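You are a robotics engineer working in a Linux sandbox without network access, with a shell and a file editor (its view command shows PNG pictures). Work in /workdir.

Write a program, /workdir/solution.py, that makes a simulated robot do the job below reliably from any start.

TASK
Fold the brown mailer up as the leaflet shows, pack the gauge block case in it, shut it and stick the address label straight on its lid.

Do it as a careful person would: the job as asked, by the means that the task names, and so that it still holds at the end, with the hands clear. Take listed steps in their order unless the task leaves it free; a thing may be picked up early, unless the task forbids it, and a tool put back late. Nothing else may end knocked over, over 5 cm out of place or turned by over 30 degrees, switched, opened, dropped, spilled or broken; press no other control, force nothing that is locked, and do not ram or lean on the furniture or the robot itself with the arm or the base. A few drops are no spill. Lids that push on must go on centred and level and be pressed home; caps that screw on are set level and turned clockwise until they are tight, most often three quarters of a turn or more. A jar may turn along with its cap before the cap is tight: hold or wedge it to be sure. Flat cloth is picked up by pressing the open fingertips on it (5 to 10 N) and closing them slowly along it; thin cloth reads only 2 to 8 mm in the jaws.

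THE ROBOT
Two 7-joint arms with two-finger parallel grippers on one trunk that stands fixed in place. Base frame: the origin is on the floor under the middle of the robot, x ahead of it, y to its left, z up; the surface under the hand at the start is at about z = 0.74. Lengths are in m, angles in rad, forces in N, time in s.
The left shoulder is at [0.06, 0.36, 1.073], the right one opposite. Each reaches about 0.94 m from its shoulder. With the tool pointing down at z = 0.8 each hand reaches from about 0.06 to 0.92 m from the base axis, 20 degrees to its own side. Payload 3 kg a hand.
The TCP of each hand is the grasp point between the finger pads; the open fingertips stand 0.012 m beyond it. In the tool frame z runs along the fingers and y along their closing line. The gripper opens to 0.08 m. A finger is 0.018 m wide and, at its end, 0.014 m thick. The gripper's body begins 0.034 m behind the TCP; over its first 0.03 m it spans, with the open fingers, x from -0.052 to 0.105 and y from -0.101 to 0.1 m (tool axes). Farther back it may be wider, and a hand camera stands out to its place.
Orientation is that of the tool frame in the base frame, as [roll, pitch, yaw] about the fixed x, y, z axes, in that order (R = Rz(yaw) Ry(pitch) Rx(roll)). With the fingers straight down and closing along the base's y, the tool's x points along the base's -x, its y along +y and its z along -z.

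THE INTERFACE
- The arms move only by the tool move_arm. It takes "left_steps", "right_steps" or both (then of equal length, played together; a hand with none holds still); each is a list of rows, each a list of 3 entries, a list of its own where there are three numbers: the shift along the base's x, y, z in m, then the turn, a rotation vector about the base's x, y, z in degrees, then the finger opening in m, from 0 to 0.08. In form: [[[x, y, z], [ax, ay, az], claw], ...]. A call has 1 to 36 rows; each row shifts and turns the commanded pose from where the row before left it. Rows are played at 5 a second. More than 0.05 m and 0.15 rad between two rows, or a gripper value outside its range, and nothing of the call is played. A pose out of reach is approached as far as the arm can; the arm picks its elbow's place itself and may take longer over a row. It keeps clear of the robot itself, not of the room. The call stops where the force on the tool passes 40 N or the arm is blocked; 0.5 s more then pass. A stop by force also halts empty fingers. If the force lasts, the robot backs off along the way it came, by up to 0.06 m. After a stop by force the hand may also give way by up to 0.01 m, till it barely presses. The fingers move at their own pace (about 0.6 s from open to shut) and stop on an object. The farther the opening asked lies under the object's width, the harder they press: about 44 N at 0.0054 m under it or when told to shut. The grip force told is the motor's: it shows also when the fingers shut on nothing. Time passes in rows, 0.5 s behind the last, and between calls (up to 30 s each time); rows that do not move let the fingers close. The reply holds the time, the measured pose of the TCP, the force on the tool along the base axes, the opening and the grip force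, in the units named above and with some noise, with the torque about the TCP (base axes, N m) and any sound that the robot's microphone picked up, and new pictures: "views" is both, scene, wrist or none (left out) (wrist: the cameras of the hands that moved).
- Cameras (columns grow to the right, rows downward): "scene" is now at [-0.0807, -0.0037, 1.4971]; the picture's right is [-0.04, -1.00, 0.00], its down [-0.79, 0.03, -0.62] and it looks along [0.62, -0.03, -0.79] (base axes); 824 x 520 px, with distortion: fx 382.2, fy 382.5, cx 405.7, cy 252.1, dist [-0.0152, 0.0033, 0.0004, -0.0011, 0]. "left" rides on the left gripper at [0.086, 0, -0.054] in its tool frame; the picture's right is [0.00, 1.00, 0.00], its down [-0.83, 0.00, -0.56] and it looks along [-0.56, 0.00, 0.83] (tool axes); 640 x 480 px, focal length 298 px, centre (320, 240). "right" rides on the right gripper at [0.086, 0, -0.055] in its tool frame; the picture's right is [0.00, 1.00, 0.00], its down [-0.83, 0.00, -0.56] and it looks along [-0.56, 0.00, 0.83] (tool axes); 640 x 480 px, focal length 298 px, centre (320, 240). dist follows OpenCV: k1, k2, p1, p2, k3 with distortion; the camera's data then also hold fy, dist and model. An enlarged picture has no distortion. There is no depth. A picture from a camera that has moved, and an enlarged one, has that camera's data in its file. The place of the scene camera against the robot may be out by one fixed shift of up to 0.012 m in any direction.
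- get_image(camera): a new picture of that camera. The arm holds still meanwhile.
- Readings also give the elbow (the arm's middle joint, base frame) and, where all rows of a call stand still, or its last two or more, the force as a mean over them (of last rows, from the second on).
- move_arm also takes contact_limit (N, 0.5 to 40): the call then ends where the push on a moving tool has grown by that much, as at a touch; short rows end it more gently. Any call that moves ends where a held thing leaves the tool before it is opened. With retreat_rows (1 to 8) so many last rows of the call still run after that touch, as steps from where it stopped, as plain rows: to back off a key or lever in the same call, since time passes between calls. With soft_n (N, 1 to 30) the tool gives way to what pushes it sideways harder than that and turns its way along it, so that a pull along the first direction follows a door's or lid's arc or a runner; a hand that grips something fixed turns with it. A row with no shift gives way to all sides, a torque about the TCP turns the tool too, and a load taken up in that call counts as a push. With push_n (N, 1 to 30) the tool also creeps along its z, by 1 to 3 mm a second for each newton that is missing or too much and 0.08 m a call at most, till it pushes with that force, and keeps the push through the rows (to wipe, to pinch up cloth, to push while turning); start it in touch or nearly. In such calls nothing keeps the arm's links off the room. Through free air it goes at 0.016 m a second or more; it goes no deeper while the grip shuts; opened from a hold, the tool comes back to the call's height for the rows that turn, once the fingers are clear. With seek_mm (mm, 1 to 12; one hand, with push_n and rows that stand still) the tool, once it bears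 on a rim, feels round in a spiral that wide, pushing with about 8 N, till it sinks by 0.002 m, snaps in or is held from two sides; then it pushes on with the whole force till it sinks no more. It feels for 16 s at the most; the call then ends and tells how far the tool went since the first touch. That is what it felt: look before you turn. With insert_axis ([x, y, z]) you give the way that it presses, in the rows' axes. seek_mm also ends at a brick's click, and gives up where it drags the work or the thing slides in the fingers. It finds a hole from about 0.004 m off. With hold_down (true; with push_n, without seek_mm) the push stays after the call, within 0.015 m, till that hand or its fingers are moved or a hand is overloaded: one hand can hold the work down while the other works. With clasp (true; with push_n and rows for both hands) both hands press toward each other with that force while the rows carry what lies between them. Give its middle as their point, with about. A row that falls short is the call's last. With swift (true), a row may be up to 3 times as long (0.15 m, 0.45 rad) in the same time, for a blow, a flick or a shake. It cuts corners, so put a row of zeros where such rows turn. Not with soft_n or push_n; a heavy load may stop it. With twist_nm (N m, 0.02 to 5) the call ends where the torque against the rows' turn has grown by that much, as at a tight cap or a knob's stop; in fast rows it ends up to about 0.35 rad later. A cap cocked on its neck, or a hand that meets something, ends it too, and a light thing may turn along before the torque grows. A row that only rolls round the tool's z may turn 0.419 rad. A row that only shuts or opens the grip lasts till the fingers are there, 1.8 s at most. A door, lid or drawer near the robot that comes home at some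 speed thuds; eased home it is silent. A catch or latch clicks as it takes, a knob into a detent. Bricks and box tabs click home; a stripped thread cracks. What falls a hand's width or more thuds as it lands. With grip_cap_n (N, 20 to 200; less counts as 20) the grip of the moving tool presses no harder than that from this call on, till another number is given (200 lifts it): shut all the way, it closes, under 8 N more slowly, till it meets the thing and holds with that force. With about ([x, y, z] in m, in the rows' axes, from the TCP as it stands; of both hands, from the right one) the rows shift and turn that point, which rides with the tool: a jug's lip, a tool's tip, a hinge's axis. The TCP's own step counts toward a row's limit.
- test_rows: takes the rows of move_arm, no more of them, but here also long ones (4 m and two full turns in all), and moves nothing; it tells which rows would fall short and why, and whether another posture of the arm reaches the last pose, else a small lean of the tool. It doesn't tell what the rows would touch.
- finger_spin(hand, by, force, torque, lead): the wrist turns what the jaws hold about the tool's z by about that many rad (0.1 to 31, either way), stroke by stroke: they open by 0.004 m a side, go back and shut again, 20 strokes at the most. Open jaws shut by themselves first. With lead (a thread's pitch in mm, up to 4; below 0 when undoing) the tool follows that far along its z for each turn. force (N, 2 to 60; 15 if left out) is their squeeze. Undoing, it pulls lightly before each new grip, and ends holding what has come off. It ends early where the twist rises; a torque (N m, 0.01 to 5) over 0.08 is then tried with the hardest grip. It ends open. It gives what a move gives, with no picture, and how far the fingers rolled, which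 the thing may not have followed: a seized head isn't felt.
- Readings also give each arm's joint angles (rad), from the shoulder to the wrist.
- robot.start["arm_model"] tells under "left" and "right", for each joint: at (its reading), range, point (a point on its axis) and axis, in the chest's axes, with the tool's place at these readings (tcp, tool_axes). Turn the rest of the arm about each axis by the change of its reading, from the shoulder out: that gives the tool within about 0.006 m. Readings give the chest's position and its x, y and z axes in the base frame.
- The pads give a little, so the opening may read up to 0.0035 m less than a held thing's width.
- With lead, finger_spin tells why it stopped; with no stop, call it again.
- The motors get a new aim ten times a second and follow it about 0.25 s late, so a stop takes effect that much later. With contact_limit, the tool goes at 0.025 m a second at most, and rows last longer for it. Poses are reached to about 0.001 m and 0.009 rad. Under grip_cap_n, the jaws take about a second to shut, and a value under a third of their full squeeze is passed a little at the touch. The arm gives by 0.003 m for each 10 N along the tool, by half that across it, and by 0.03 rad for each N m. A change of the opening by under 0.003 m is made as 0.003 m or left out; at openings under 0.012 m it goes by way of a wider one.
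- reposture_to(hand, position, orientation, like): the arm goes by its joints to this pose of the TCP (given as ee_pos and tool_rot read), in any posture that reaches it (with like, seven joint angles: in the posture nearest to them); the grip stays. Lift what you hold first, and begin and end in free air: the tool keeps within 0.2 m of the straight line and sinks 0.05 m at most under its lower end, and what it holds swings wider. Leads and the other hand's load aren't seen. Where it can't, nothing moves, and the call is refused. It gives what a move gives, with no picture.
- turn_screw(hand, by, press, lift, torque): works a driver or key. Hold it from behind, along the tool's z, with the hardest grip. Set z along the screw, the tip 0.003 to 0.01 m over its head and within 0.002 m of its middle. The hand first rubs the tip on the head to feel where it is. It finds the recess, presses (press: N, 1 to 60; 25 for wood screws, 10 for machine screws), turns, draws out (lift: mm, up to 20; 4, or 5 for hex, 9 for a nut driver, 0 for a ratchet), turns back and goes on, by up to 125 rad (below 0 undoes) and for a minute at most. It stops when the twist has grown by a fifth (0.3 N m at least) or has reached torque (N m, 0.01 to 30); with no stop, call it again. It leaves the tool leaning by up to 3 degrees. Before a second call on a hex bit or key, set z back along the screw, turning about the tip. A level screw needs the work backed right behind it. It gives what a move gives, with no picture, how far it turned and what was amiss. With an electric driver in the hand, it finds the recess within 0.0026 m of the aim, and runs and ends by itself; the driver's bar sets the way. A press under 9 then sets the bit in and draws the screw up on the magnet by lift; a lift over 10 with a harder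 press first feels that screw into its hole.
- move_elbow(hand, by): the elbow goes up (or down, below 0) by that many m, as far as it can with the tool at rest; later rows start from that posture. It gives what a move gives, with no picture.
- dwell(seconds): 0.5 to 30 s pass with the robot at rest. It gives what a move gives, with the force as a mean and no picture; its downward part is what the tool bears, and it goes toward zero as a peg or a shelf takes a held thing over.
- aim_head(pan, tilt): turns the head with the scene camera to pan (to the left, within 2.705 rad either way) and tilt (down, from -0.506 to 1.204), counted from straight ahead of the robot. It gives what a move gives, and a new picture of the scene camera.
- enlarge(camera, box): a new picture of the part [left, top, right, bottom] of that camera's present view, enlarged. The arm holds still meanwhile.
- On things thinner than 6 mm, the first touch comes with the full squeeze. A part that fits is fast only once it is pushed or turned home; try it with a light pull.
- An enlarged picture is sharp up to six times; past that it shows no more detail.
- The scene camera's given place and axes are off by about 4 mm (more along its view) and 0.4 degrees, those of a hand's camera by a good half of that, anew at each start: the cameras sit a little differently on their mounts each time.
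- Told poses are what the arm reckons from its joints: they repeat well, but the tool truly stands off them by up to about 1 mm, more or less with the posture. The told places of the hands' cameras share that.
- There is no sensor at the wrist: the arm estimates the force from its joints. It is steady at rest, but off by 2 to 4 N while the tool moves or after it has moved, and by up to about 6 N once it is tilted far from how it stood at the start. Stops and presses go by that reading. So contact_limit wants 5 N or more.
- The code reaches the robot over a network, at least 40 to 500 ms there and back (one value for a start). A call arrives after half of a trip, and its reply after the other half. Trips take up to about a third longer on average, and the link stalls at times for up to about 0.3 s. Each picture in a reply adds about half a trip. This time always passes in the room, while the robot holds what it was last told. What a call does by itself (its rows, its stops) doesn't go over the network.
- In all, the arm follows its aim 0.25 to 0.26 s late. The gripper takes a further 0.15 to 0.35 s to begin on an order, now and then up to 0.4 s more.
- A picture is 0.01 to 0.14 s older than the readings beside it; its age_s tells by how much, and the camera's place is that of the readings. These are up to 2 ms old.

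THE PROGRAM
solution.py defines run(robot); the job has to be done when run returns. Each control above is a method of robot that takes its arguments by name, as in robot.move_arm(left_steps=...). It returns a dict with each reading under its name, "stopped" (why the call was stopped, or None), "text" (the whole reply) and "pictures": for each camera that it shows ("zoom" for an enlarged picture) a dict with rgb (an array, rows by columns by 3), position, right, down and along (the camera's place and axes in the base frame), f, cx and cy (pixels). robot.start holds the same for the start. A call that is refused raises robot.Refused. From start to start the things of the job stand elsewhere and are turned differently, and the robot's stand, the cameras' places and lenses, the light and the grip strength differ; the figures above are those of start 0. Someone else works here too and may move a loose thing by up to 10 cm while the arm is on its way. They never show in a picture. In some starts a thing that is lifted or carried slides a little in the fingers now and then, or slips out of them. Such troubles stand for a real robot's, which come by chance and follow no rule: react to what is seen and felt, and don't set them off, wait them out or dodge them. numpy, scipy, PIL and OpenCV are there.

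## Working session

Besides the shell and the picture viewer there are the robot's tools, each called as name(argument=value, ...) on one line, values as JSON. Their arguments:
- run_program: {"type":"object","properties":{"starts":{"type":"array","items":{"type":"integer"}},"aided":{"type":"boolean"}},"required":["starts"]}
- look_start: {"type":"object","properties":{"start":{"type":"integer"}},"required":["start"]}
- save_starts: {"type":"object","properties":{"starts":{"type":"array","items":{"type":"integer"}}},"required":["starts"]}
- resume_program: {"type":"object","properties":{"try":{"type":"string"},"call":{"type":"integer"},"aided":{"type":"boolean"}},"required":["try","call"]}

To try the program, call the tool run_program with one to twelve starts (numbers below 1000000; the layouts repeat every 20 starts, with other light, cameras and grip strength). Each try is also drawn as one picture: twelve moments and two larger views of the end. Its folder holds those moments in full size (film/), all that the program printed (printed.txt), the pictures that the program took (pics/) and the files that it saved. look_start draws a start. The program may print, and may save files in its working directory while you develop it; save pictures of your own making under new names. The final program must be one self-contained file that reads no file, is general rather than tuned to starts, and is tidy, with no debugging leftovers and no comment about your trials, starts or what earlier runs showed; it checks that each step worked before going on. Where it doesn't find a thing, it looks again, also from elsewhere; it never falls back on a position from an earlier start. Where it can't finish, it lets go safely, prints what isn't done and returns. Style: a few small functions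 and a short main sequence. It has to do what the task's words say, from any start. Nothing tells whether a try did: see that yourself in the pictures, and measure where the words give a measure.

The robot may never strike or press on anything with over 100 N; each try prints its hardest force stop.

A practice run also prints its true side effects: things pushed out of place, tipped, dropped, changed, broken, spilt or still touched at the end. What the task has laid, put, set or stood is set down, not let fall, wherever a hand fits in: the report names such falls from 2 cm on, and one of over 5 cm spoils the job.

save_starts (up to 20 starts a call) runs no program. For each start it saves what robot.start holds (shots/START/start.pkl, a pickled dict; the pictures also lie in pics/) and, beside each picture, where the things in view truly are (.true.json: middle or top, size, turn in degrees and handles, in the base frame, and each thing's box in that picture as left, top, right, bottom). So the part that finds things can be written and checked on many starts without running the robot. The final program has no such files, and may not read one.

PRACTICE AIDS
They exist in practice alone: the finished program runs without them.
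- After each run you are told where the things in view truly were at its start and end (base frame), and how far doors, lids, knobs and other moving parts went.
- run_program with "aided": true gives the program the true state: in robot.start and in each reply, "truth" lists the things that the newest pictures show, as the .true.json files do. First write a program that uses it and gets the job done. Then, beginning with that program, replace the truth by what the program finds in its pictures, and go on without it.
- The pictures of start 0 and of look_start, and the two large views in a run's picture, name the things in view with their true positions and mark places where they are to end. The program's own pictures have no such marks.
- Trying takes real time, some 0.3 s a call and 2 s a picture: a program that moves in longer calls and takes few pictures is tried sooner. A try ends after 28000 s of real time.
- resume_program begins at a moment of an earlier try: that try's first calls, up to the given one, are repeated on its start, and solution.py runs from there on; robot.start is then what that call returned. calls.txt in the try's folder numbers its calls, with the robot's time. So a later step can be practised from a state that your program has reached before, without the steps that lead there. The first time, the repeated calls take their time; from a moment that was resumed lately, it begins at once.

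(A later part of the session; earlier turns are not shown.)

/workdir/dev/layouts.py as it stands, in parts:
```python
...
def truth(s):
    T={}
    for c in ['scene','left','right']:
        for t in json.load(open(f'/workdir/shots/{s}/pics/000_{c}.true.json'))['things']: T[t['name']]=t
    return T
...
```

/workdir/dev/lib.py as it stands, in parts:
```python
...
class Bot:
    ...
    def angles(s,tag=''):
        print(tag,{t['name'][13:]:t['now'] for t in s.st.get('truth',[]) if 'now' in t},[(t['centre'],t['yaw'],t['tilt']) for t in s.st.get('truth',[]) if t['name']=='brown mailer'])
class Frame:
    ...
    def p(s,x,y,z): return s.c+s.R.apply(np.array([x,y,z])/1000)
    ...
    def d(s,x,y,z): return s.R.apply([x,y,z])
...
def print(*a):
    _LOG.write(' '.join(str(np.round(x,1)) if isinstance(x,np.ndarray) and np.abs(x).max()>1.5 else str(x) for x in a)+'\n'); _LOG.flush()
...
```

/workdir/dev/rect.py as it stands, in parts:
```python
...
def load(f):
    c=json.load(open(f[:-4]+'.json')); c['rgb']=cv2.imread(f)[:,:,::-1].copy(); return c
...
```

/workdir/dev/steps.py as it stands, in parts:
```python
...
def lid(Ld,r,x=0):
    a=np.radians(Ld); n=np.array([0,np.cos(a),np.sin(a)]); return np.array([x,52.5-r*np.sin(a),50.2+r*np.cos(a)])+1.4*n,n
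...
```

View /workdir/dev/m.png

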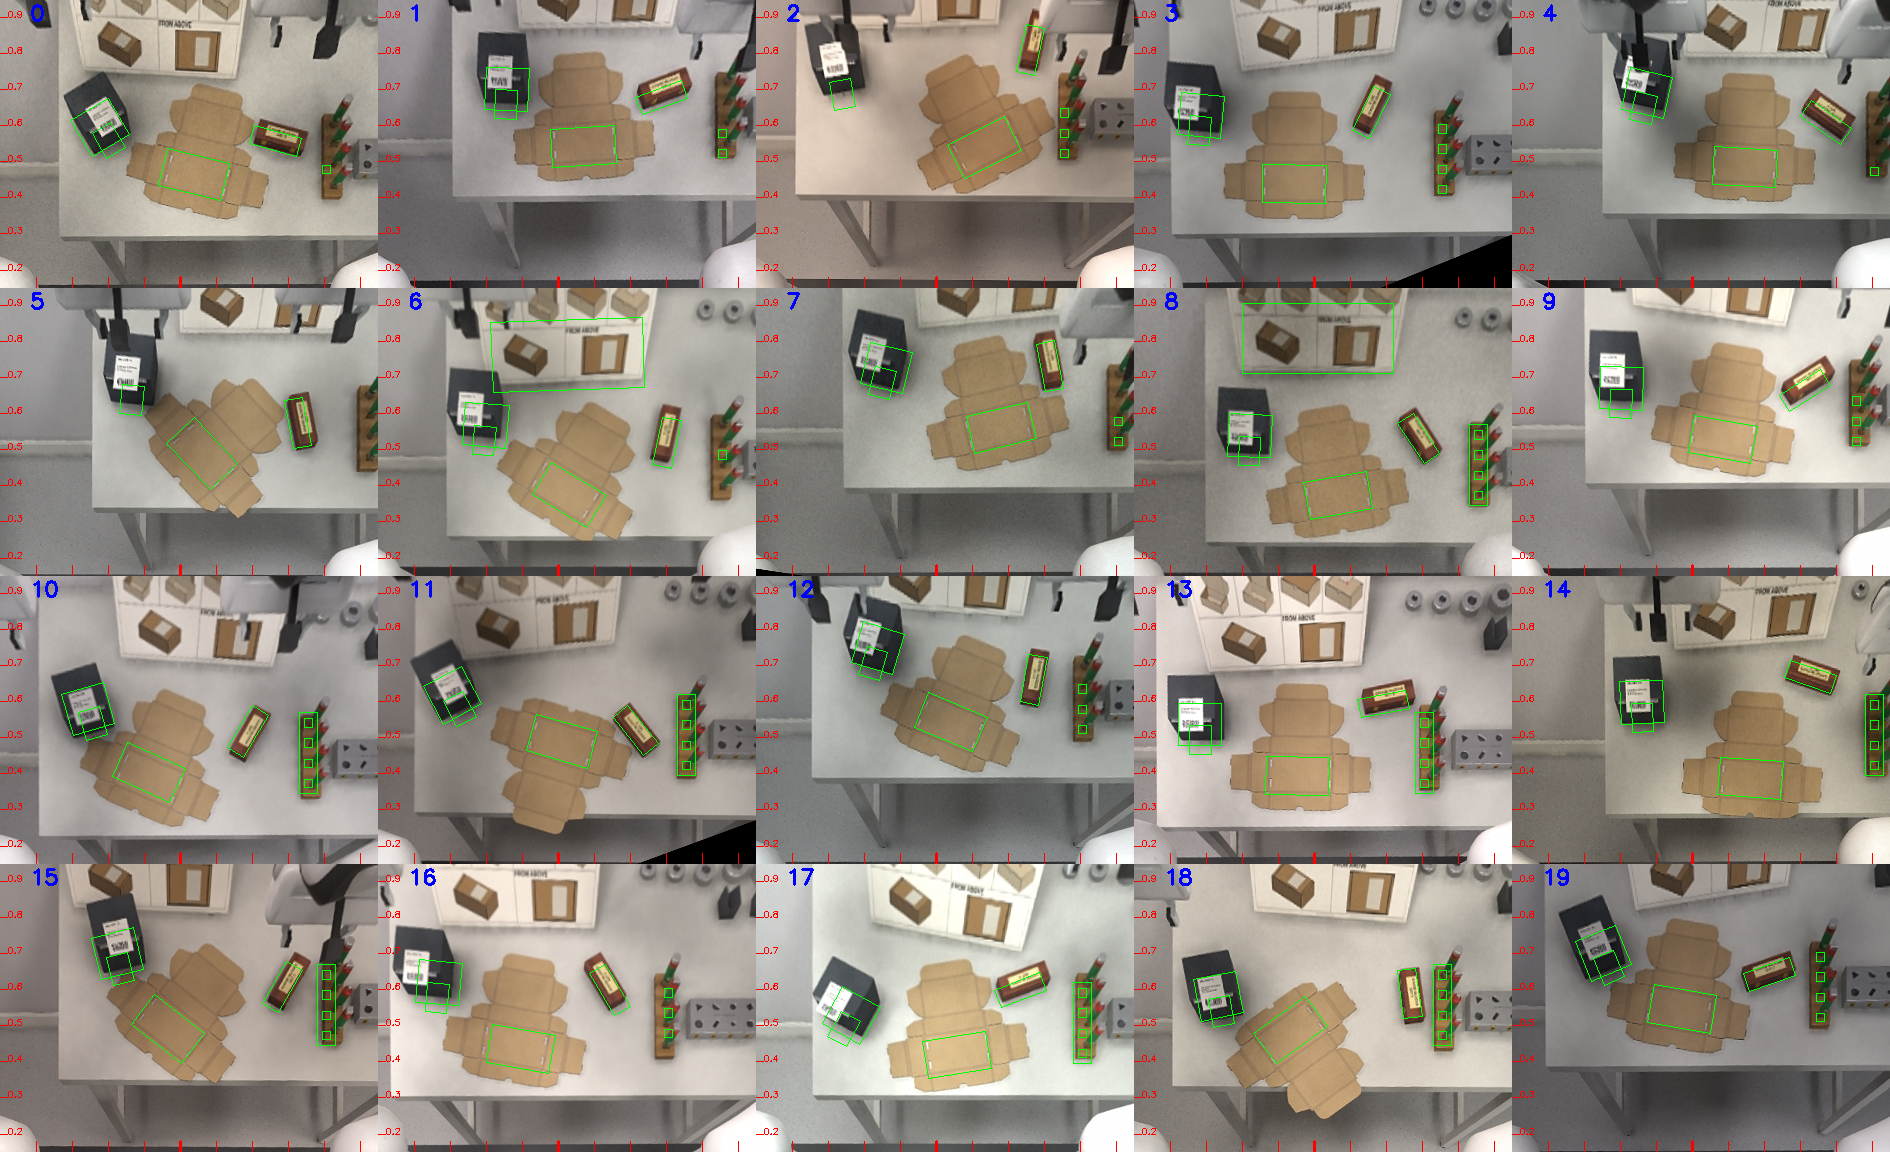

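```bash
cd /workdir; cat runs/002_start0/pics/010_zoom.json; echo; cat runs/002_start0/pics/002_scene.json; echo; cat runs/072_start0/pics/079_zoom.json; echo; cat shots/3/pics/000_left.json; echo; python3 - <<'E'
import pickle,numpy as np
for s in range(20):
    st=pickle.load(open(f'shots/{s}/start.pkl','rb')); p=st['pictures']['scene']
    print(s,st['chest position'],np.round(st['chest axes'][0],3),st['head pan, tilt'],np.round(p['position'],3),round(p['f']),np.round(p['dist'],3)[:2],round(st['pictures']['left']['f']),st['left_ee_pos'],st['right_ee_pos'])
print(p.keys(),st['pictures']['left'].keys(),st['arm_model'].keys())
E
```

```text
{"position": [-0.0807, -0.0037, 1.4971], "right": [-0.0435, -0.9991, 0.0], "down": [-0.7867, 0.0343, -0.6164], "along": [0.6158, -0.0268, -0.7874], "f": 1518.7, "cx": 374.5, "cy": 247.1, "age_s": 0.038}
{"position": [-0.0808, -0.0035, 1.4971], "right": [-0.0435, -0.9991, 0.0001], "down": [-0.7866, 0.0342, -0.6165], "along": [0.6159, -0.0269, -0.7874], "f": 382.2, "cx": 405.7, "cy": 252.1, "fy": 382.5, "dist": [-0.0152, 0.0033, 0.0004, -0.0011, 0], "model": "radial", "age_s": 0.039}
{"position": [0.3814, 0.0681, 0.8362], "right": [0.8236, -0.2016, 0.5302], "down": [-0.4857, -0.7334, 0.4757], "along": [0.2929, -0.6492, -0.7019], "f": 714.8, "cx": 151.0, "cy": 216.0, "age_s": 0.019}
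{"position": [0.4483, 0.2906, 1.096], "right": [0.0005, 1.0, 0.0005], "down": [0.8264, -0.0007, 0.5631], "along": [0.5631, 0.0001, -0.8264], "f": 298.2, "cx": 320.0, "cy": 240.0, "age_s": 0.032}
0 [0.0001, 0.0, 1.073] [1. 0. 0.] [-0.044, 0.906] [-0.081 -0.004  1.497] 382 [-0.015  0.003] 298 [0.5495, 0.2155, 1.0258] [0.4731, -0.2004, 1.0472]
1 [0.0001, 0.0001, 1.0732] [1. 0. 0.] [-0.119, 0.824] [-0.076 -0.01   1.504] 354 [-0.015  0.003] 298 [0.6264, 0.1559, 0.9813] [0.4897, -0.301, 1.0081]
2 [0.0001, 0.0, 1.0731] [1. 0. 0.] [-0.007, 0.815] [-7.500e-02 -1.000e-03  1.505e+00] 341 [-0.015  0.003] 298 [0.5291, 0.1365, 1.0041] [0.4663, -0.2615, 1.0304]
3 [-0.0002, 0.0001, 1.0731] [1. 0. 0.] [0.393, 0.742] [-0.078  0.036  1.512] 345 [-0.015  0.003] 298 [0.5336, 0.291, 1.0418] [0.5199, -0.1733, 1.0824]
4 [0.0, 0.0002, 1.073] [1. 0. 0.] [-0.223, 0.857] [-0.08  -0.019  1.501] 384 [-0.015  0.003] 298 [0.4813, 0.0677, 1.0122] [0.4091, -0.3117, 1.0381]
5 [0.0001, 0.0001, 1.0732] [1. 0. 0.] [-0.218, 0.89] [-0.082 -0.018  1.498] 414 [-0.015  0.003] 298 [0.4783, 0.0775, 1.0394] [0.5359, -0.2596, 1.001]
6 [-0.0, -0.0001, 1.0731] [1. 0. 0.] [-0.033, 0.951] [-0.084 -0.003  1.494] 399 [-0.015  0.003] 298 [0.5293, 0.1289, 0.9917] [0.5011, -0.2668, 1.0779]
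7 [0.0001, -0.0, 1.0729] [1. 0. 0.] [-0.155, 0.808] [-0.076 -0.014  1.506] 440 [-0.015  0.003] 298 [0.6639, 0.1504, 1.0063] [0.4234, -0.2981, 1.0503]
8 [-0.0001, 0.0, 1.073] [1. 0. 0.] [0.049, 0.974] [-0.085  0.004  1.492] 327 [-0.015  0.003] 298 [0.6343, 0.1314, 1.0104] [0.5984, -0.3611, 1.0703]
9 [-0.0, -0.0002, 1.073] [1. 0. 0.] [-0.056, 0.841] [-0.077 -0.005  1.503] 445 [-0.015  0.003] 298 [0.606, 0.1178, 1.0025] [0.5365, -0.3182, 1.012]
10 [0.0001, -0.0001, 1.0731] [1. 0. 0.] [0.134, 0.927] [-0.083  0.011  1.496] 346 [-0.015  0.003] 298 [0.4226, 0.3106, 1.069] [0.4969, -0.1595, 1.0156]
11 [0.0001, 0.0001, 1.073] [1. 0. 0.] [0.36, 0.726] [-0.076  0.033  1.513] 330 [-0.015  0.003] 298 [0.5979, 0.2562, 1.0234] [0.6122, -0.2122, 1.0161]
12 [-0.0, -0.0001, 1.073] [1. 0. 0.] [-0.11, 0.831] [-0.076 -0.01   1.504] 348 [-0.015  0.003] 298 [0.5633, 0.1803, 0.9972] [0.5226, -0.2622, 1.0329]
13 [-0.0, -0.0001, 1.0729] [1. 0. 0.] [0.086, 0.935] [-0.083  0.007  1.495] 412 [-0.015  0.003] 298 [0.4866, 0.2758, 1.0521] [0.602, -0.2255, 1.0653]
14 [0.0001, -0.0002, 1.073] [1. 0. 0.] [-0.145, 0.89] [-0.08  -0.012  1.498] 422 [-0.015  0.003] 298 [0.521, 0.0527, 1.0021] [0.4516, -0.3812, 0.9877]
15 [0.0, -0.0001, 1.073] [1. 0. 0.] [-0.033, 0.869] [-0.078 -0.003  1.5  ] 403 [-0.015  0.003] 298 [0.5614, 0.239, 1.0663] [0.47, -0.2343, 0.9902]
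16 [0.0001, -0.0, 1.0731] [1. 0. 0.] [0.059, 0.904] [-0.081  0.005  1.497] 437 [-0.015  0.003] 298 [0.503, 0.3322, 1.0198] [0.6192, -0.1235, 1.0369]
17 [0.0, -0.0001, 1.073] [1. 0. 0.] [-0.068, 0.904] [-0.081 -0.006  1.497] 372 [-0.015  0.003] 298 [0.5711, 0.2585, 1.0842] [0.5207, -0.2751, 1.052]
18 [-0.0001, 0.0001, 1.0731] [1. 0. 0.] [-0.047, 0.888] [-0.08  -0.004  1.499] 421 [-0.015  0.003] 298 [0.4948, 0.2992, 1.0187] [0.5881, -0.2358, 1.0531]
19 [-0.0001, -0.0, 1.0731] [1. 0. 0.] [-0.051, 0.848] [-0.077 -0.004  1.502] 394 [-0.015  0.003] 298 [0.5913, 0.3194, 1.0482] [0.5945, -0.1947, 1.0577]
dict_keys(['position', 'right', 'down', 'along', 'f', 'cx', 'cy', 'fy', 'dist', 'model', 'age_s', 'rgb']) dict_keys(['position', 'right', 'down', 'along', 'f', 'cx', 'cy', 'age_s', 'rgb']) dict_keys(['left', 'right'])
```

View /workdir/dev/blank.png

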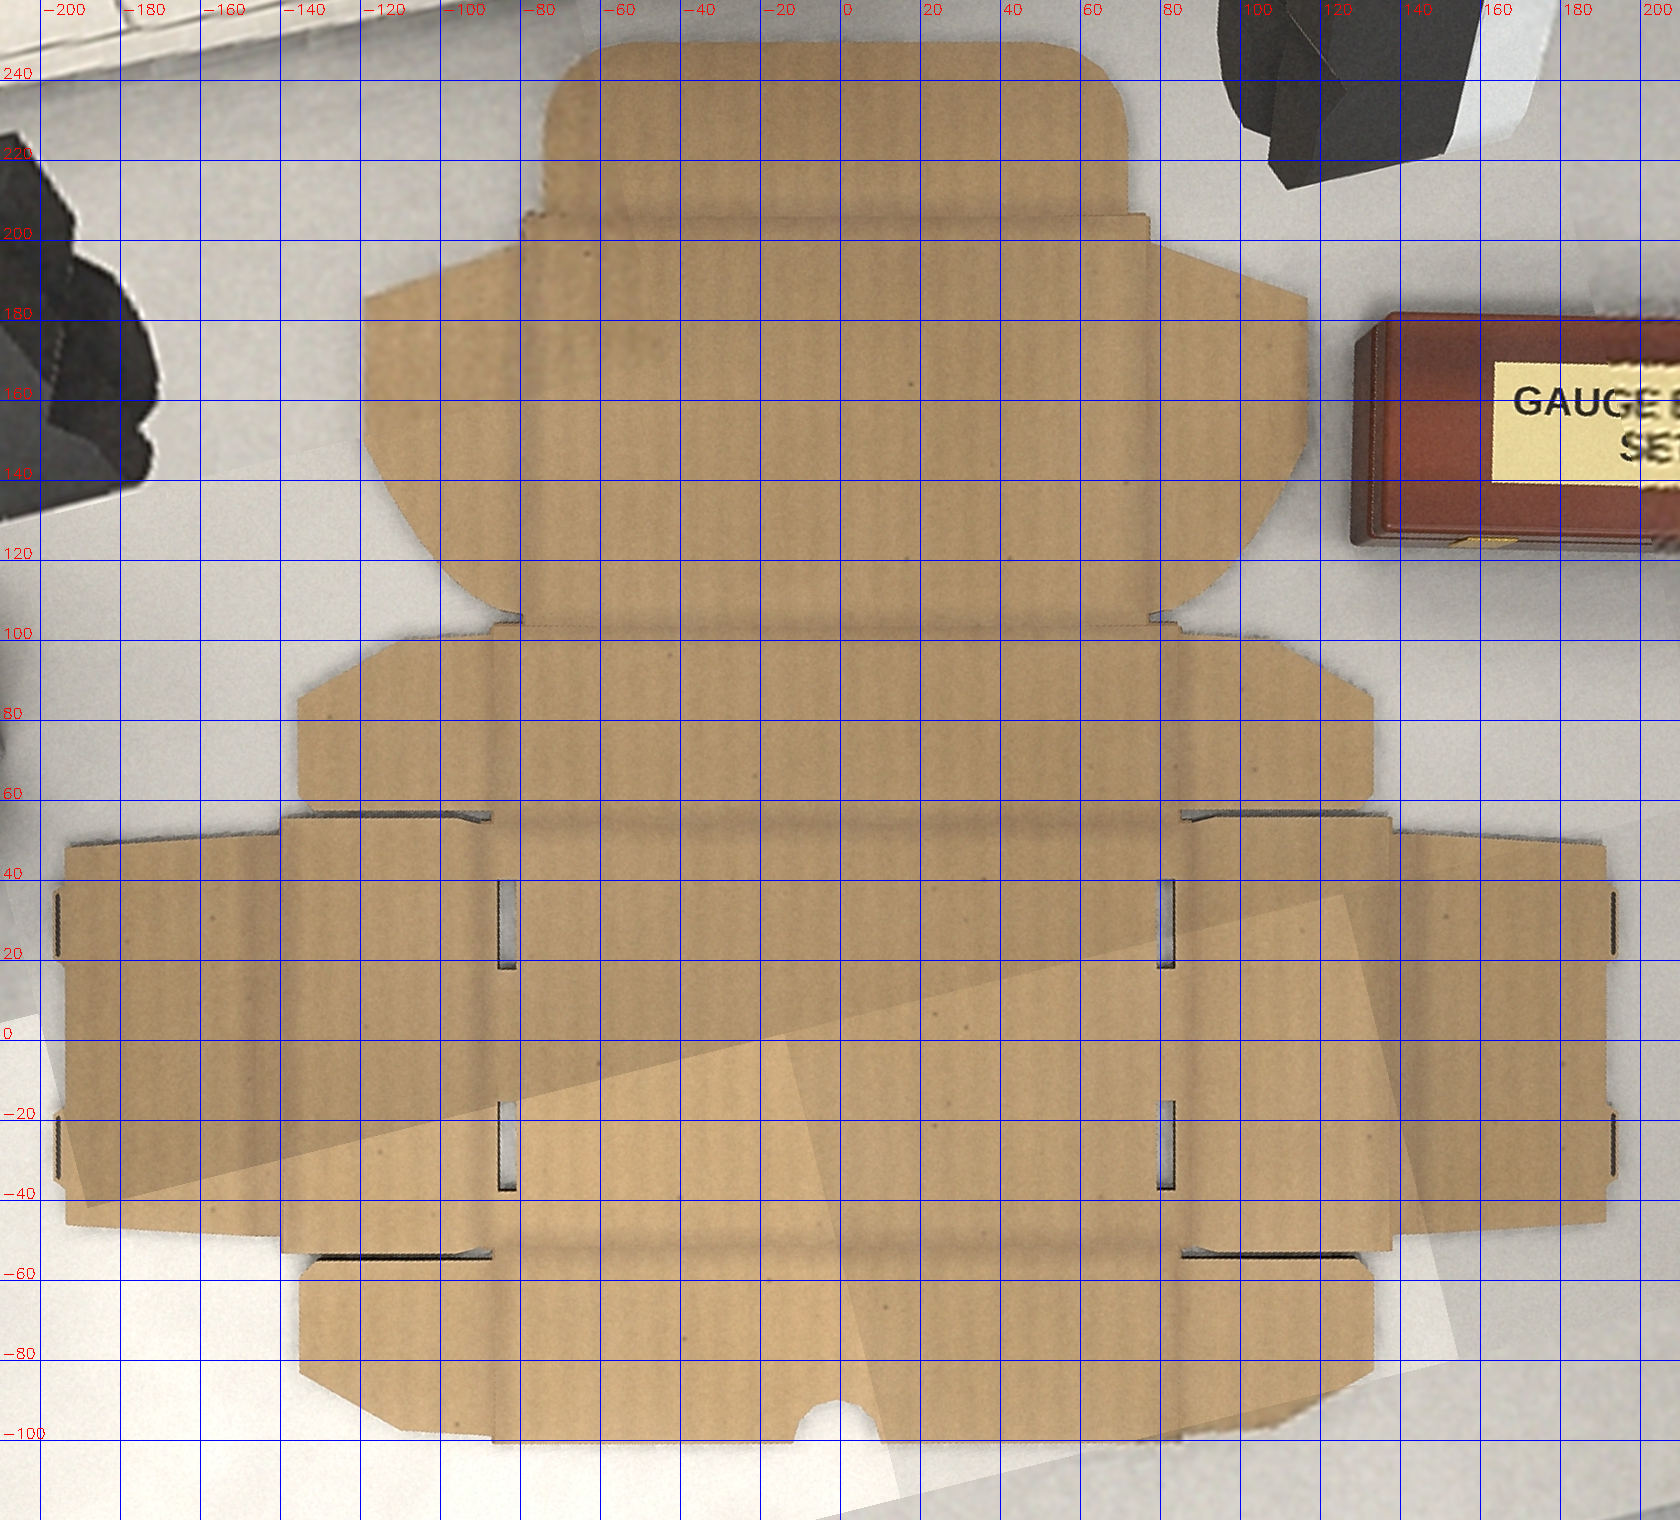

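```bash
mkdir -p /workdir/src; cd /workdir/src
cat > 00_head.py <<'E'
"""Folds the brown mailer, packs the gauge block case in it, shuts it and labels it.

Lengths are in mm, heights count from the table top and angles are in degrees. Hand paths are
given in the frame of the thing worked on. The mailer's frame sits in the middle of its floor,
with x to its right (side +1) and y toward its lid.
"""
from collections import namedtuple

import cv2
import numpy as np
from scipy.optimize import least_squares
from scipy.spatial.transform import Rotation

TABLE_TOP = np.array([0, 0, 0.74])
HANDS = {-1: "left", 1: "right"}
UP = np.array([0.0, 0.0, 1.0])
Pose = namedtuple("Pose", "p R opening", defaults=(None, None))


class Trouble(Exception):
    """A step did not go as planned."""


# ---------------------------------------------------------------- geometry

def to_mm(position):
    return (np.array(position) - TABLE_TOP) * 1000


def turn(axis, angle):
    return Rotation.from_euler(axis, angle, degrees=True)


def heading(angle):
    return np.array([np.cos(np.radians(angle)), np.sin(np.radians(angle)), 0.0])


def sweep(start, stop, step):
    """Values from start to stop, both included, at most step apart."""
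    return np.linspace(start, stop, int(np.ceil(abs(stop - start) / step)) + 1)


def grid(*axes):
    return np.stack(np.meshgrid(*axes, indexing="ij"), -1).reshape(-1, len(axes)).astype(float)


class Frame:
    """Where a thing stands on the table."""

    def __init__(self, x=0.0, y=0.0, yaw=0.0):
        self.origin, self.yaw, self.R = np.array([x, y, 0.0]), yaw, turn("z", yaw)

    def point(self, p):
        return np.asarray(p, float) @ self.R.as_matrix().T + self.origin

    def local(self, p):
        return (np.asarray(p, float) - self.origin) @ self.R.as_matrix()

    def pose(self, pose):
        return Pose(self.point(pose.p), self.R * pose.R, pose.opening)


E
cat > 10_model.py <<'E'
# ---------------------------------------------------------------- shapes

CARD = 2.8
Panel = namedtuple("Panel", "parent hinge axis outline")


def both_sides(half):
    return half + [(-x, y) for x, y in half[::-1]]


def both_ends(half):
    return half + [(x, -y) for x, y in half[::-1]]


def mailer_panels():
    """The blank's panels, each hinged on an earlier one; a fold of 0 is flat, 90 is square."""
    panels = {
        "floor": Panel(None, (0, 0), (1, 0), both_sides([(87, -52.5), (87, 52.5)])),
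        "front": Panel("floor", (0, -52.5), (-1, 0), both_sides([(12, -101.6), (86, -101.6), (86, -52.5)])),
        "back": Panel("floor", (0, 52.5), (1, 0), both_sides([(86, 52.5), (86, 102.4)])),
        "lid": Panel("back", (0, 101.3), (1, 0), both_sides([(78, 101.3), (78, 204.7)])),
        "tuck": Panel("lid", (0, 203.3), (1, 0), both_sides(
            [(73, 203.3), (73, 226), (70.2, 236.6), (62.4, 244.6), (51.5, 247.4)])),
    }
    ear = [(85, 55.6), (130, 55.6), (134.3, 59.6), (134.3, 84), (109, 98.8), (85, 100.2)]
    for side, name in HANDS.items():
        for part, parent, hinge, outline in (
                ("back ear", "back", 85, ear),
                ("front ear", "front", 85, [(x, -y) for x, y in ear]),
                ("wall", "floor", 88, both_ends([(88, 54.3), (138.7, 54.3)])),
                ("rim", f"{name} wall", 137.3, both_ends([(137.3, 50.5), (144, 50.5)])),
                ("liner", f"{name} rim", 144, both_ends([(144, 50.3), (192.4, 47.2)])),
                ("wing", "lid", 77, [(77, 104.7), (84, 106), (91, 110), (98, 116), (105, 124.5), (111.5, 135),
                                     (118, 148), (118, 183.8), (77, 197.8)])):
            panels[f"{name} {part}"] = Panel(parent, (side * hinge, 0), (0, -side), [(side * x, y) for x, y in outline])
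    return panels


PANELS = mailer_panels()


def slab(outline, bottom, top):
    """Corners of a flat piece: [corner, face, xyz]."""
    return np.array([[(x, y, bottom), (x, y, top)] for x, y in outline], float)


def block(length, width, bottom, top):
    return slab(both_sides([(length / 2, -width / 2), (length / 2, width / 2)]), bottom, top)


def mailer_shape(folds):
    """The mailer's slabs, with its creases folded by these angles."""
    placed = {None: (np.eye(3), np.zeros(3))}
    for name, panel in PANELS.items():
        bend = Rotation.from_rotvec(np.radians(folds.get(name, 0)) * np.array([*panel.axis, 0])).as_matrix()
        hinge = np.array([*panel.hinge, CARD / 2])
        matrix, shift = placed[panel.parent]
        placed[name] = matrix @ bend, matrix @ (hinge - bend @ hinge) + shift
    return {name: slab(panel.outline, 0, CARD) @ placed[name][0].T + placed[name][1] for name, panel in PANELS.items()}


CASE = block(135, 52, 0, 24)
FEEDER_TOP = 75
LABEL = block(60, 80, FEEDER_TOP, FEEDER_TOP + 0.3)


def hand_hulls(opening):
    """Convex parts of a gripper with its camera and wrist, in the tool frame."""
    reach = opening / 2
    fingers = [np.r_[grid([-9, 9], [s * reach, s * (reach + 14)], [12]),
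                     grid([-10, 10], [s * (reach + 10), s * (reach + 26)], [-34])] for s in HANDS]
    body = np.r_[grid([-15, 15], [-92, 92], [-34]), grid([-24, 24], [-101, 101], [-48, -100])]
    camera = np.array([(x, y, z) for x, z in ((76, -62), (94, -49), (112, -73), (94, -86), (30, -100)) for y in (-20, 20)])
    return fingers + [body, camera, grid([-52, 30], [-18, 18], [-45, -90]), grid([-45, 45], [-45, 45], [-105, -260])]


E
cat > 30_eyes.py <<'E'
# ---------------------------------------------------------------- seeing

def sample(image, pixels, outside=0.0):
    """The image's values at these places, interpolated."""
    flat = (pixels.reshape(-1, 2) - 0.5).astype(np.float32)
    rows = np.resize(flat, (-(-len(flat) // 1000), 1000, 2))
    values = cv2.remap(image, rows, None, cv2.INTER_LINEAR, borderValue=outside)
    return values.reshape(-1)[:len(flat)].reshape(pixels.shape[:-1])


def ramp(value, low, high):
    return np.clip((value - low) / (high - low), 0, 1)


class View:
    """A picture, the camera that took it and what its colours look like."""

    def __init__(self, camera, picture, errors):
        self.camera, self.picture, self.errors = camera, picture, errors
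        self.eye = to_mm(picture["position"])
        self.axes = np.array([picture["right"], picture["down"], picture["along"]])
        colour = np.log(cv2.GaussianBlur(picture["rgb"].astype(np.float32), (0, 0), 0.8) + 8)
        grey = (np.ptp(colour, axis=2) < 0.25) & (colour[..., 1] > np.percentile(colour[..., 1], 30))
        red, green, blue = np.moveaxis(colour - np.median(colour[grey], axis=0), 2, 0)
        self.light, self.warm = green, red - blue
        self.card = ramp(self.warm, 0.2, 0.35) * ramp(red - green, 0.5, 0.4)
        self.maroon = ramp(red - green, 0.35, 0.5) * ramp(green - blue, -0.05, 0.05)
        self.yellow = ramp(green - blue, 0.1, 0.2) * ramp(green, -0.3, -0.1)
        self.dark, self.white = ramp(green, -0.5, -0.8), ramp(green, -0.4, -0.1) * ramp(self.warm, 0.25, 0.15)
        self.pale = blue - 0.5 * red
        self.hidden = np.zeros(green.shape, np.float32)

    def project(self, points, error=None):
        """Pixels of these points; error is the camera's shift and turn on its mount."""
        error = self.errors[self.camera] if error is None else error
        axes = Rotation.from_rotvec(np.radians(error[3:])).as_matrix() @ self.axes
        rays = (points - self.eye) @ axes.T - error[:3]
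        flat = rays[..., :2] / np.maximum(rays[..., 2:], 5)
        k1, k2 = self.picture.get("dist", (0, 0))[:2]
        radius = np.minimum((flat ** 2).sum(-1, keepdims=True), 4)
        return flat * (1 + k1 * radius + k2 * radius ** 2) * self.picture["f"] + [self.picture["cx"], self.picture["cy"]]

    def cover(self, outlines):
        """Mask of the convex hulls of these sets of pixels."""
        mask = np.zeros(self.hidden.shape, np.float32)
        for pixels in outlines:
            corners = np.round((np.clip(pixels.reshape(-1, 2), -1e5, 1e5) - 0.5) * 8).astype(np.int32)
            cv2.fillConvexPoly(mask, cv2.convexHull(corners), 1.0, shift=3)
        return mask

    def contour(self, slabs):
        """Places on the silhouette of projected slabs: corner, next corner, face, pixel, outward normal."""
        corners = np.concatenate(slabs)
        starts = np.cumsum([0] + [len(s) for s in slabs])
        follower = np.concatenate([np.roll(np.arange(a, b), -1) for a, b in zip(starts, starts[1:])])
        edges = np.stack([corners[follower] - corners] * 2, 2)
        counts = np.minimum(np.linalg.norm(edges[:, 0, 0], axis=1) / 5, 40).astype(int)
        index = np.repeat(np.arange(len(corners)), counts)
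        share = np.concatenate([(np.arange(n) + 1) / (n + 1) for n in counts])
        pixels = corners[index][:, :, None] + share[:, None, None, None] * edges[index]
        normals = edges[index][..., ::-1] * [[1, -1], [-1, 1]]
        normals /= np.linalg.norm(normals, axis=-1, keepdims=True) + 1e-9
        outermost = ((pixels - pixels[:, ::-1]) * normals).sum(-1) >= 0
        bare = sample(self.cover(slabs), pixels + 2.5 * normals, 1.0) < 0.2
        at, face, side = np.nonzero(outermost & bare & (sample(self.hidden, pixels, 1.0) == 0))
        return index[at], follower[index[at]], face, pixels[at, face, side], normals[at, face, side]

    def edge_offsets(self, pixels, normals, reach, contrast):
        """How far out along each normal the contrast rises most; nan where there is no edge."""
        steps = np.arange(-reach - 1, reach + 1.1, 0.5)
        profile = sample(contrast, pixels[:, None] + steps[:, None] * normals[:, None], np.nan)
        rise = np.nan_to_num(profile[:, 4:] - profile[:, :-4])
        steps = steps[2:-2]
        best = np.argmax((rise * np.exp(-0.7 * (steps / reach) ** 2))[:, 1:-1], axis=1) + 1
        before, peak, after = (rise[np.arange(len(best)), best + k] for k in (-1, 0, 1))
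        between = np.clip(0.25 * (after - before) / np.maximum(2 * peak - before - after, 1e-6), -0.5, 0.5)
        return np.where(peak > 0.06, steps[best] + between, np.nan)


def match(views, predict, guess, spread, reaches=(8, 4, 2.5), contrast=lambda view: view.pale):
    """Adjusts guess until the silhouettes predict(guess), one per view, lie on the edges seen.

    Returns the result and the share of the silhouette that then lies on an edge.
    """
    values = guess = np.array(guess, float)
    for reach in reaches:
        seen = []
        for view, slabs in zip(views, predict(values)):
            first, second, face, pixels, normals = view.contour(slabs)
            offsets = view.edge_offsets(pixels, normals, reach, contrast(view))
            seen.append((first, second, face, pixels + offsets[:, None] * normals))

        def distances(values):
            parts = []
            for slabs, (first, second, face, pixels) in zip(predict(values), seen):
                corners = np.concatenate(slabs)
                edge, away = corners[second, face] - corners[first, face], pixels - corners[first, face]
                parts.append((edge[:, 0] * away[:, 1] - edge[:, 1] * away[:, 0]) / np.linalg.norm(edge, axis=1))
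            return np.concatenate(parts)

        def misfit(step):
            off = np.nan_to_num(distances(guess + step * spread)) / (reach / 4)
            return np.r_[0.5 * np.sign(off) * np.sqrt(np.log1p(off ** 2)), step]

        values = guess + least_squares(misfit, (values - guess) / spread, method="lm", diff_step=1e-4,
                                       xtol=1e-4, ftol=1e-4).x * spread
    close = np.abs(distances(values)) < 1.5
    return values, close.sum() / (len(close) + 10)


def search(views, marks, places, yaws):
    """The place and yaw at which the marks, (colour, points of the thing), best meet their colours."""
    best = (-1, None)
    for yaw in yaws:
        score = 0
        for colour, points in marks:
            spots = turn("z", yaw).apply(points) + np.c_[places, np.zeros(len(places))][:, None]
            for view in views:
                score += sample(getattr(view, colour), view.project(spots)).mean(1) / len(marks) / len(views)
        if score.max() > best[0]:
            best = score.max(), np.r_[places[score.argmax()], yaw]
    return best[1], best[0]


E
cd /workdir; cat > dev/v1.py <<'E'
import sys,pickle,time; sys.path.insert(0,'/workdir/dev')
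for f in ('00_head','10_model','30_eyes'): exec(open(f'/workdir/src/{f}.py').read())
from layouts import truth
np.set_printoptions(precision=2,suppress=True,linewidth=200)
ANY=grid(sweep(250,900,10),sweep(-480,420,10))
def near(p): return grid(sweep(-10,10,2.5),sweep(-10,10,2.5))+p[:2],p[2]+sweep(-8,8,2)
for s in range(20):
    st=pickle.load(open(f'shots/{s}/start.pkl','rb')); T=truth(s); t0=time.time()
    err={c:np.zeros(6) for c in('scene','left','right')}
    V=[View(c,st['pictures'][c],err) for c in err]
    sh=list(mailer_shape({}).values())
    pts=np.concatenate([(x[:,1]*.85+.15*x[:,1].mean(0))[::1] for x in sh])[::2]
    p,sc=search(V[:1],[('card',pts)],ANY,np.arange(-180,180,8)); p,sc=search(V[:1],[('card',pts)],*near(p))
    q,g=match(V[:1],lambda x:[[v.project(Frame(*x).point(a)) for a in sh] for v in V[:1]],p,np.array([20,20,10]))
    t=T['brown mailer']; out=[s,round(float(sc),2),q-[t['centre'][0]*1e3,t['centre'][1]*1e3,t['yaw']],round(g,2)]
    M=[('maroon',np.r_[grid([-58,-44,44,58],[-18,0,18],[24]),grid([-20,20],[-20,20],[24])]),('yellow',grid([-28,-14,0,14,28],[-10,10],[24]))]
    p,sc=search(V[:1],M,ANY,np.arange(-90,90,10)); p,sc=search(V[:1],M,*near(p))
    q,g=match(V[:1],lambda x:[[v.project(Frame(*x).point(CASE))] for v in V[:1]],p,np.array([20,20,10]),(4,2.5))
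    t=T['gauge block case']; d=q-[t['centre'][0]*1e3,t['centre'][1]*1e3,t['yaw']]; d[2]=(d[2]+90)%180-90; out+=['|',round(float(sc),2),d,round(g,2)]
    M=[('white',grid([-25,25],[-33,-16,0,16,33],[75])),('dark',np.r_[grid([-48,-37,37,48],[0,20,40],[75]),grid([-40,0,40],[48,68,88],[75])])]
    p,sc=search(V[:1],M,ANY,np.arange(-180,180,10)); p,sc=search(V[:1],M,*near(p))
    q,g=match(V[:1],lambda x:[[v.project(Frame(*x).point(LABEL))] for v in V[:1]],p,np.array([20,20,10]),(3,2.5),lambda v:-v.light)
    t=T['address label']; d=q-[t['centre'][0]*1e3,t['centre'][1]*1e3,t['yaw']]; out+=['|',round(float(sc),2),d,round(g,2),round(time.time()-t0,1)]
    print(*out)
E
python3 dev/v1.py
```

```text
0 0.88 [ 49.05 -17.61 275.82] 0.26 | 0.49 [-0.35 -8.52  0.72] 0.71 | 1.0 [-4.83 -8.47 -0.28] 0.63 2.2
1 0.84 [ 61.81   9.64 -84.07] 0.19 | 0.65 [11.64 -0.77  0.29] 0.64 | 1.0 [ 7.95  0.04 -1.79] 0.58 2.3
2 0.87 [ 73.46  -5.19 -73.51] 0.19 | 0.62 [11.76 -8.46 -1.45] 0.48 | 0.87 [ 9.18 -5.05  3.06] 0.57 2.3
3 0.84 [ 88.89 -55.08 125.07] 0.27 | 0.73 [11.    2.68  0.62] 0.68 | 1.0 [2.84 2.62 1.45] 0.58 2.3
4 0.87 [131.14 -82.07 163.63] 0.23 | 0.64 [10.24 -0.52  0.01] 0.69 | 0.92 [10.38  4.42 -0.29] 0.46 2.2
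5 0.85 [  13.28 -104.45  121.67] 0.22 | 0.62 [-6.64 -5.94  0.27] 0.71 | 0.95 [-5.55 -1.31 -3.57] 0.66 2.1
6 0.84 [ 54.12 -77.32 119.93] 0.15 | 0.67 [16.01 10.55 -0.07] 0.68 | 1.0 [19.26 15.08  0.52] 0.47 2.3
7 0.88 [123.92 -26.68 157.14] 0.2 | 0.68 [ 2.98 11.61 -0.63] 0.63 | 1.0 [-0.91 13.41 -3.04] 0.6 2.0
8 0.83 [ 87.7  -36.62 122.21] 0.19 | 0.65 [-3.63  3.8   1.07] 0.68 | 1.0 [-2.63  5.22 -2.91] 0.54 2.2
9 0.86 [ 76.07 -78.12 118.9 ] 0.16 | 0.7 [16.34 -2.48  0.2 ] 0.71 | 0.93 [11.27  2.29 -2.79] 0.57 2.1
10 0.83 [ 30.22 -80.12 117.84] 0.21 | 0.67 [-14.38  -1.64   0.26] 0.58 | 1.0 [-20.91  -1.96   0.6 ] 0.62 2.1
11 0.84 [ -74.95   76.09 -238.09] 0.12 | 0.73 [-7.03  2.37 -0.94] 0.39 | 1.0 [-6.49  0.78 -0.72] 0.48 2.3
12 0.84 [ 41.87 -75.35 119.69] 0.21 | 0.63 [-10.05   2.95  -0.25] 0.64 | 1.0 [-10.8    1.2    0.98] 0.6 2.5
13 0.85 [ 87.   -65.21 121.3 ] 0.19 | 0.69 [ 9.74 -7.79  0.86] 0.73 | 0.92 [ 5.49 -7.61 -0.07] 0.67 2.2
14 0.84 [ 75.23 -60.78 118.94] 0.18 | 0.69 [-7.48 -1.11  0.26] 0.68 | 0.99 [-8.75 -3.47  0.04] 0.67 2.4
15 0.84 [  28.91 -104.65  120.01] 0.16 | 0.71 [  4.06 -12.71  -1.01] 0.68 | 1.0 [  4.35 -10.35  -2.55] 0.63 2.1
16 0.84 [ 75.39 -52.61 118.99] 0.16 | 0.71 [13.32 15.65  0.54] 0.46 | 1.0 [13.79 20.87 -2.04] 0.47 2.1
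17 0.85 [ 94.64 -45.88 120.54] 0.18 | 0.62 [13.36 -0.52 -0.42] 0.64 | 0.97 [10.75 -1.71 -1.25] 0.67 2.2
18 0.84 [-120.67   18.65 -245.92] 0.11 | 0.77 [-15.82   1.2    0.15] 0.61 | 1.0 [-15.05  -1.83   0.79] 0.67 2.0
19 0.85 [ 81.03  29.36 253.02] 0.22 | 0.7 [-3.95  8.3   0.23] 0.71 | 1.0 [-7.5  11.48  1.58] 0.63 2.1
```

```bash
cd /workdir; cat > dev/v2.py <<'E'
import sys,pickle,time; sys.path.insert(0,'/workdir/dev')
for f in ('00_head','10_model','30_eyes'): exec(open(f'/workdir/src/{f}.py').read())
from layouts import truth
np.set_printoptions(precision=2,suppress=True,linewidth=200)
ANY=grid(sweep(250,900,12),sweep(-480,420,12))
def near(p): return grid(sweep(-16,16,4),sweep(-16,16,4))+p[:2],p[2]+sweep(-8,8,2)
tiles=[]
for s in range(20):
    st=pickle.load(open(f'shots/{s}/start.pkl','rb')); T=truth(s); t0=time.time()
    err={c:np.zeros(6) for c in('scene','left','right')}
    V=[View(c,st['pictures'][c],err) for c in err]
    S=mailer_shape({}); sh=list(S.values())
    pts=np.concatenate([(x[:,1]*.6+.4*x[:,1].mean(0))[::max(1,len(x)//4)] for k,x in S.items() if 'rim' not in k])
    p,sc=search(V[:1],[('card',pts)],ANY,np.arange(-180,180,6)); p,sc=search(V[:1],[('card',pts)],*near(p))
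    q,g=match(V[:1],lambda x:[[v.project(Frame(*x).point(a)) for a in sh] for v in V[:1]],p,np.array([20,20,10]))
    t=T['brown mailer']; tr=np.array([t['centre'][0]*1e3,t['centre'][1]*1e3,t['yaw']]); out=[s,round(float(sc),2),p-tr,q-tr,round(g,2),round(time.time()-t0,1)]
    sig=np.r_[20,20,10,[8,8,8,.4,.4,.4],[2,2,2,.25,.25,.25]*2]
    def pred(x): return [[v.project(Frame(*x[:3]).point(a),x[3+6*i:9+6*i]) for a in sh] for i,v in enumerate(V)]
    x,g=match(V,pred,np.r_[q,np.zeros(18)],sig,(16,8,4,2.5))
    print(*out,'|',x[:3]-tr,round(g,2),x[3:9],round(time.time()-t0,1))
    if s in(0,7,11):
        for v,sl in zip(V,pred(x)):
            im=v.picture['rgb'][...,::-1].copy(); a,b,f,px,n=v.contour(sl); o=v.edge_offsets(px,n,2.5,v.pale)
            for u,k in zip(px,o): cv2.circle(im,tuple(np.round((u-.5)*8).astype(int)),8,(0,255,0) if abs(k)<1.5 else (0,0,255),-1,shift=3)
            tiles.append(im[:480,-640:] if v.camera!='scene' else im[20:500,100:740])
cv2.imwrite('dev/m.png',np.vstack([np.hstack(tiles[i:i+3]) for i in(0,3,6)]))
E
python3 dev/v2.py
```

```text
0 0.97 [-2.27 -9.    0.  ] [-3.53 -9.3   0.01] 0.86 2.0 | [ 0.59 -1.49 -0.11] 0.9 [-4.74 -1.22 -2.   -0.13  0.18 -0.08] 3.0
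1 0.96 [10.27 -1.    1.  ] [ 8.87 -1.77  0.79] 0.84 1.6 | [1.63 0.91 0.47] 0.92 [-0.63  4.93 -7.62  0.02  0.05 -0.15] 2.5
2 0.97 [ 5.45 -1.   -1.  ] [ 8.77 -3.87  0.04] 0.83 1.5 | [ 3.05 -0.48  0.47] 0.91 [-0.82  4.1  -7.    0.01  0.18  0.11] 2.4
3 0.97 [ 3.91 -3.    1.  ] [ 5.06 -0.23  0.39] 0.85 1.7 | [ 1.22  0.94 -0.15] 0.92 [-2.75  1.23 -4.44 -0.04 -0.08 -0.28] 2.7
4 0.97 [ 9.18 -1.    1.  ] [8.64 1.75 0.12] 0.86 1.5 | [3.57 0.89 0.17] 0.9 [ 1.43  4.11 -4.63 -0.04 -0.03  0.02] 2.4
5 0.98 [-7.64 -6.   -1.  ] [-7.83 -3.03 -0.69] 0.82 1.5 | [-0.82  2.21 -0.45] 0.91 [-4.24 -4.63  5.36  0.    0.15  0.14] 2.4
6 0.97 [12.82 11.    1.  ] [13.33 12.12 -0.04] 0.82 1.3 | [-0.09  0.37  0.14] 0.91 [ 6.81  7.4  -8.16  0.19 -0.31  0.15] 2.5
7 0.98 [-0.73 13.   -1.  ] [-0.97 10.36 -0.12] 0.86 1.3 | [ 1.91 -2.36 -0.16] 0.92 [ 6.94 -2.04  0.76 -0.09 -0.28 -0.  ] 2.1
8 0.96 [-1.82  0.    0.  ] [-3.87  2.9  -0.57] 0.85 1.2 | [ 0.02 -1.6  -0.35] 0.95 [ 2.37 -1.55 -0.48 -0.09 -0.11  0.13] 2.1
9 0.97 [12.45 -3.    0.  ] [12.3  -0.19 -0.32] 0.87 1.5 | [-0.34  0.93 -0.41] 0.9 [-1.07  7.71 -7.9   0.1  -0.05 -0.05] 2.4
10 0.94 [-16.18  -3.     0.  ] [-18.3   -2.42   0.71] 0.86 1.5 | [0.94 1.55 0.61] 0.93 [ -0.53 -10.72   3.22  -0.37   0.03   0.02] 2.4
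11 0.97 [-8.45  3.    0.  ] [-10.09   1.6   -0.96] 0.82 1.6 | [ 0.47 -0.01 -0.38] 0.85 [ 5.27 -4.75  7.36 -0.    0.01  0.21] 2.9
12 0.95 [-10.36   1.     1.  ] [-8.71  2.1   0.3 ] 0.84 1.5 | [1.87 0.18 0.32] 0.92 [ 0.83 -4.68 -2.37 -0.25 -0.02  0.01] 2.4
13 0.98 [ 5.64 -6.   -1.  ] [ 6.3  -8.39 -0.28] 0.88 1.5 | [ 2.58  0.41 -0.4 ] 0.93 [-6.12  2.53 -5.93 -0.03  0.18 -0.12] 2.4
14 0.97 [-8. -1.  0.] [-8.34 -3.1  -0.06] 0.87 1.5 | [ 0.34 -0.06 -0.  ] 0.91 [-4.   -4.44 -2.23 -0.17  0.05  0.03] 2.5
15 0.97 [  6.18 -10.     0.  ] [ 2.77 -9.34 -0.59] 0.86 1.5 | [ 2.24 -0.43 -0.29] 0.92 [-5.93 -0.11 -0.79  0.03  0.19  0.17] 2.3
16 0.98 [10.91 16.    0.  ] [ 8.82 16.47 -0.27] 0.86 1.4 | [ 3.55  1.25 -0.43] 0.93 [ 7.93  3.98 -4.97  0.05 -0.42 -0.02] 2.3
17 0.97 [11.27 -1.   -1.  ] [10.07 -2.4  -0.37] 0.86 1.4 | [-0.09 -1.39 -0.44] 0.92 [ 0.65  6.49 -9.53  0.07  0.04 -0.07] 2.3
18 0.97 [-18.45  -1.     0.  ] [-17.04  -1.83  -0.39] 0.83 1.4 | [2.41 0.36 0.04] 0.85 [ -1.06 -10.61  12.51  -0.29   0.11   0.22] 2.5
19 0.98 [-5.55  9.    0.  ] [-7.36 10.58 -0.03] 0.83 1.5 | [ 1.44 -0.07 -0.22] 0.91 [ 5.49 -5.96  7.79 -0.04 -0.26 -0.11] 2.4
```

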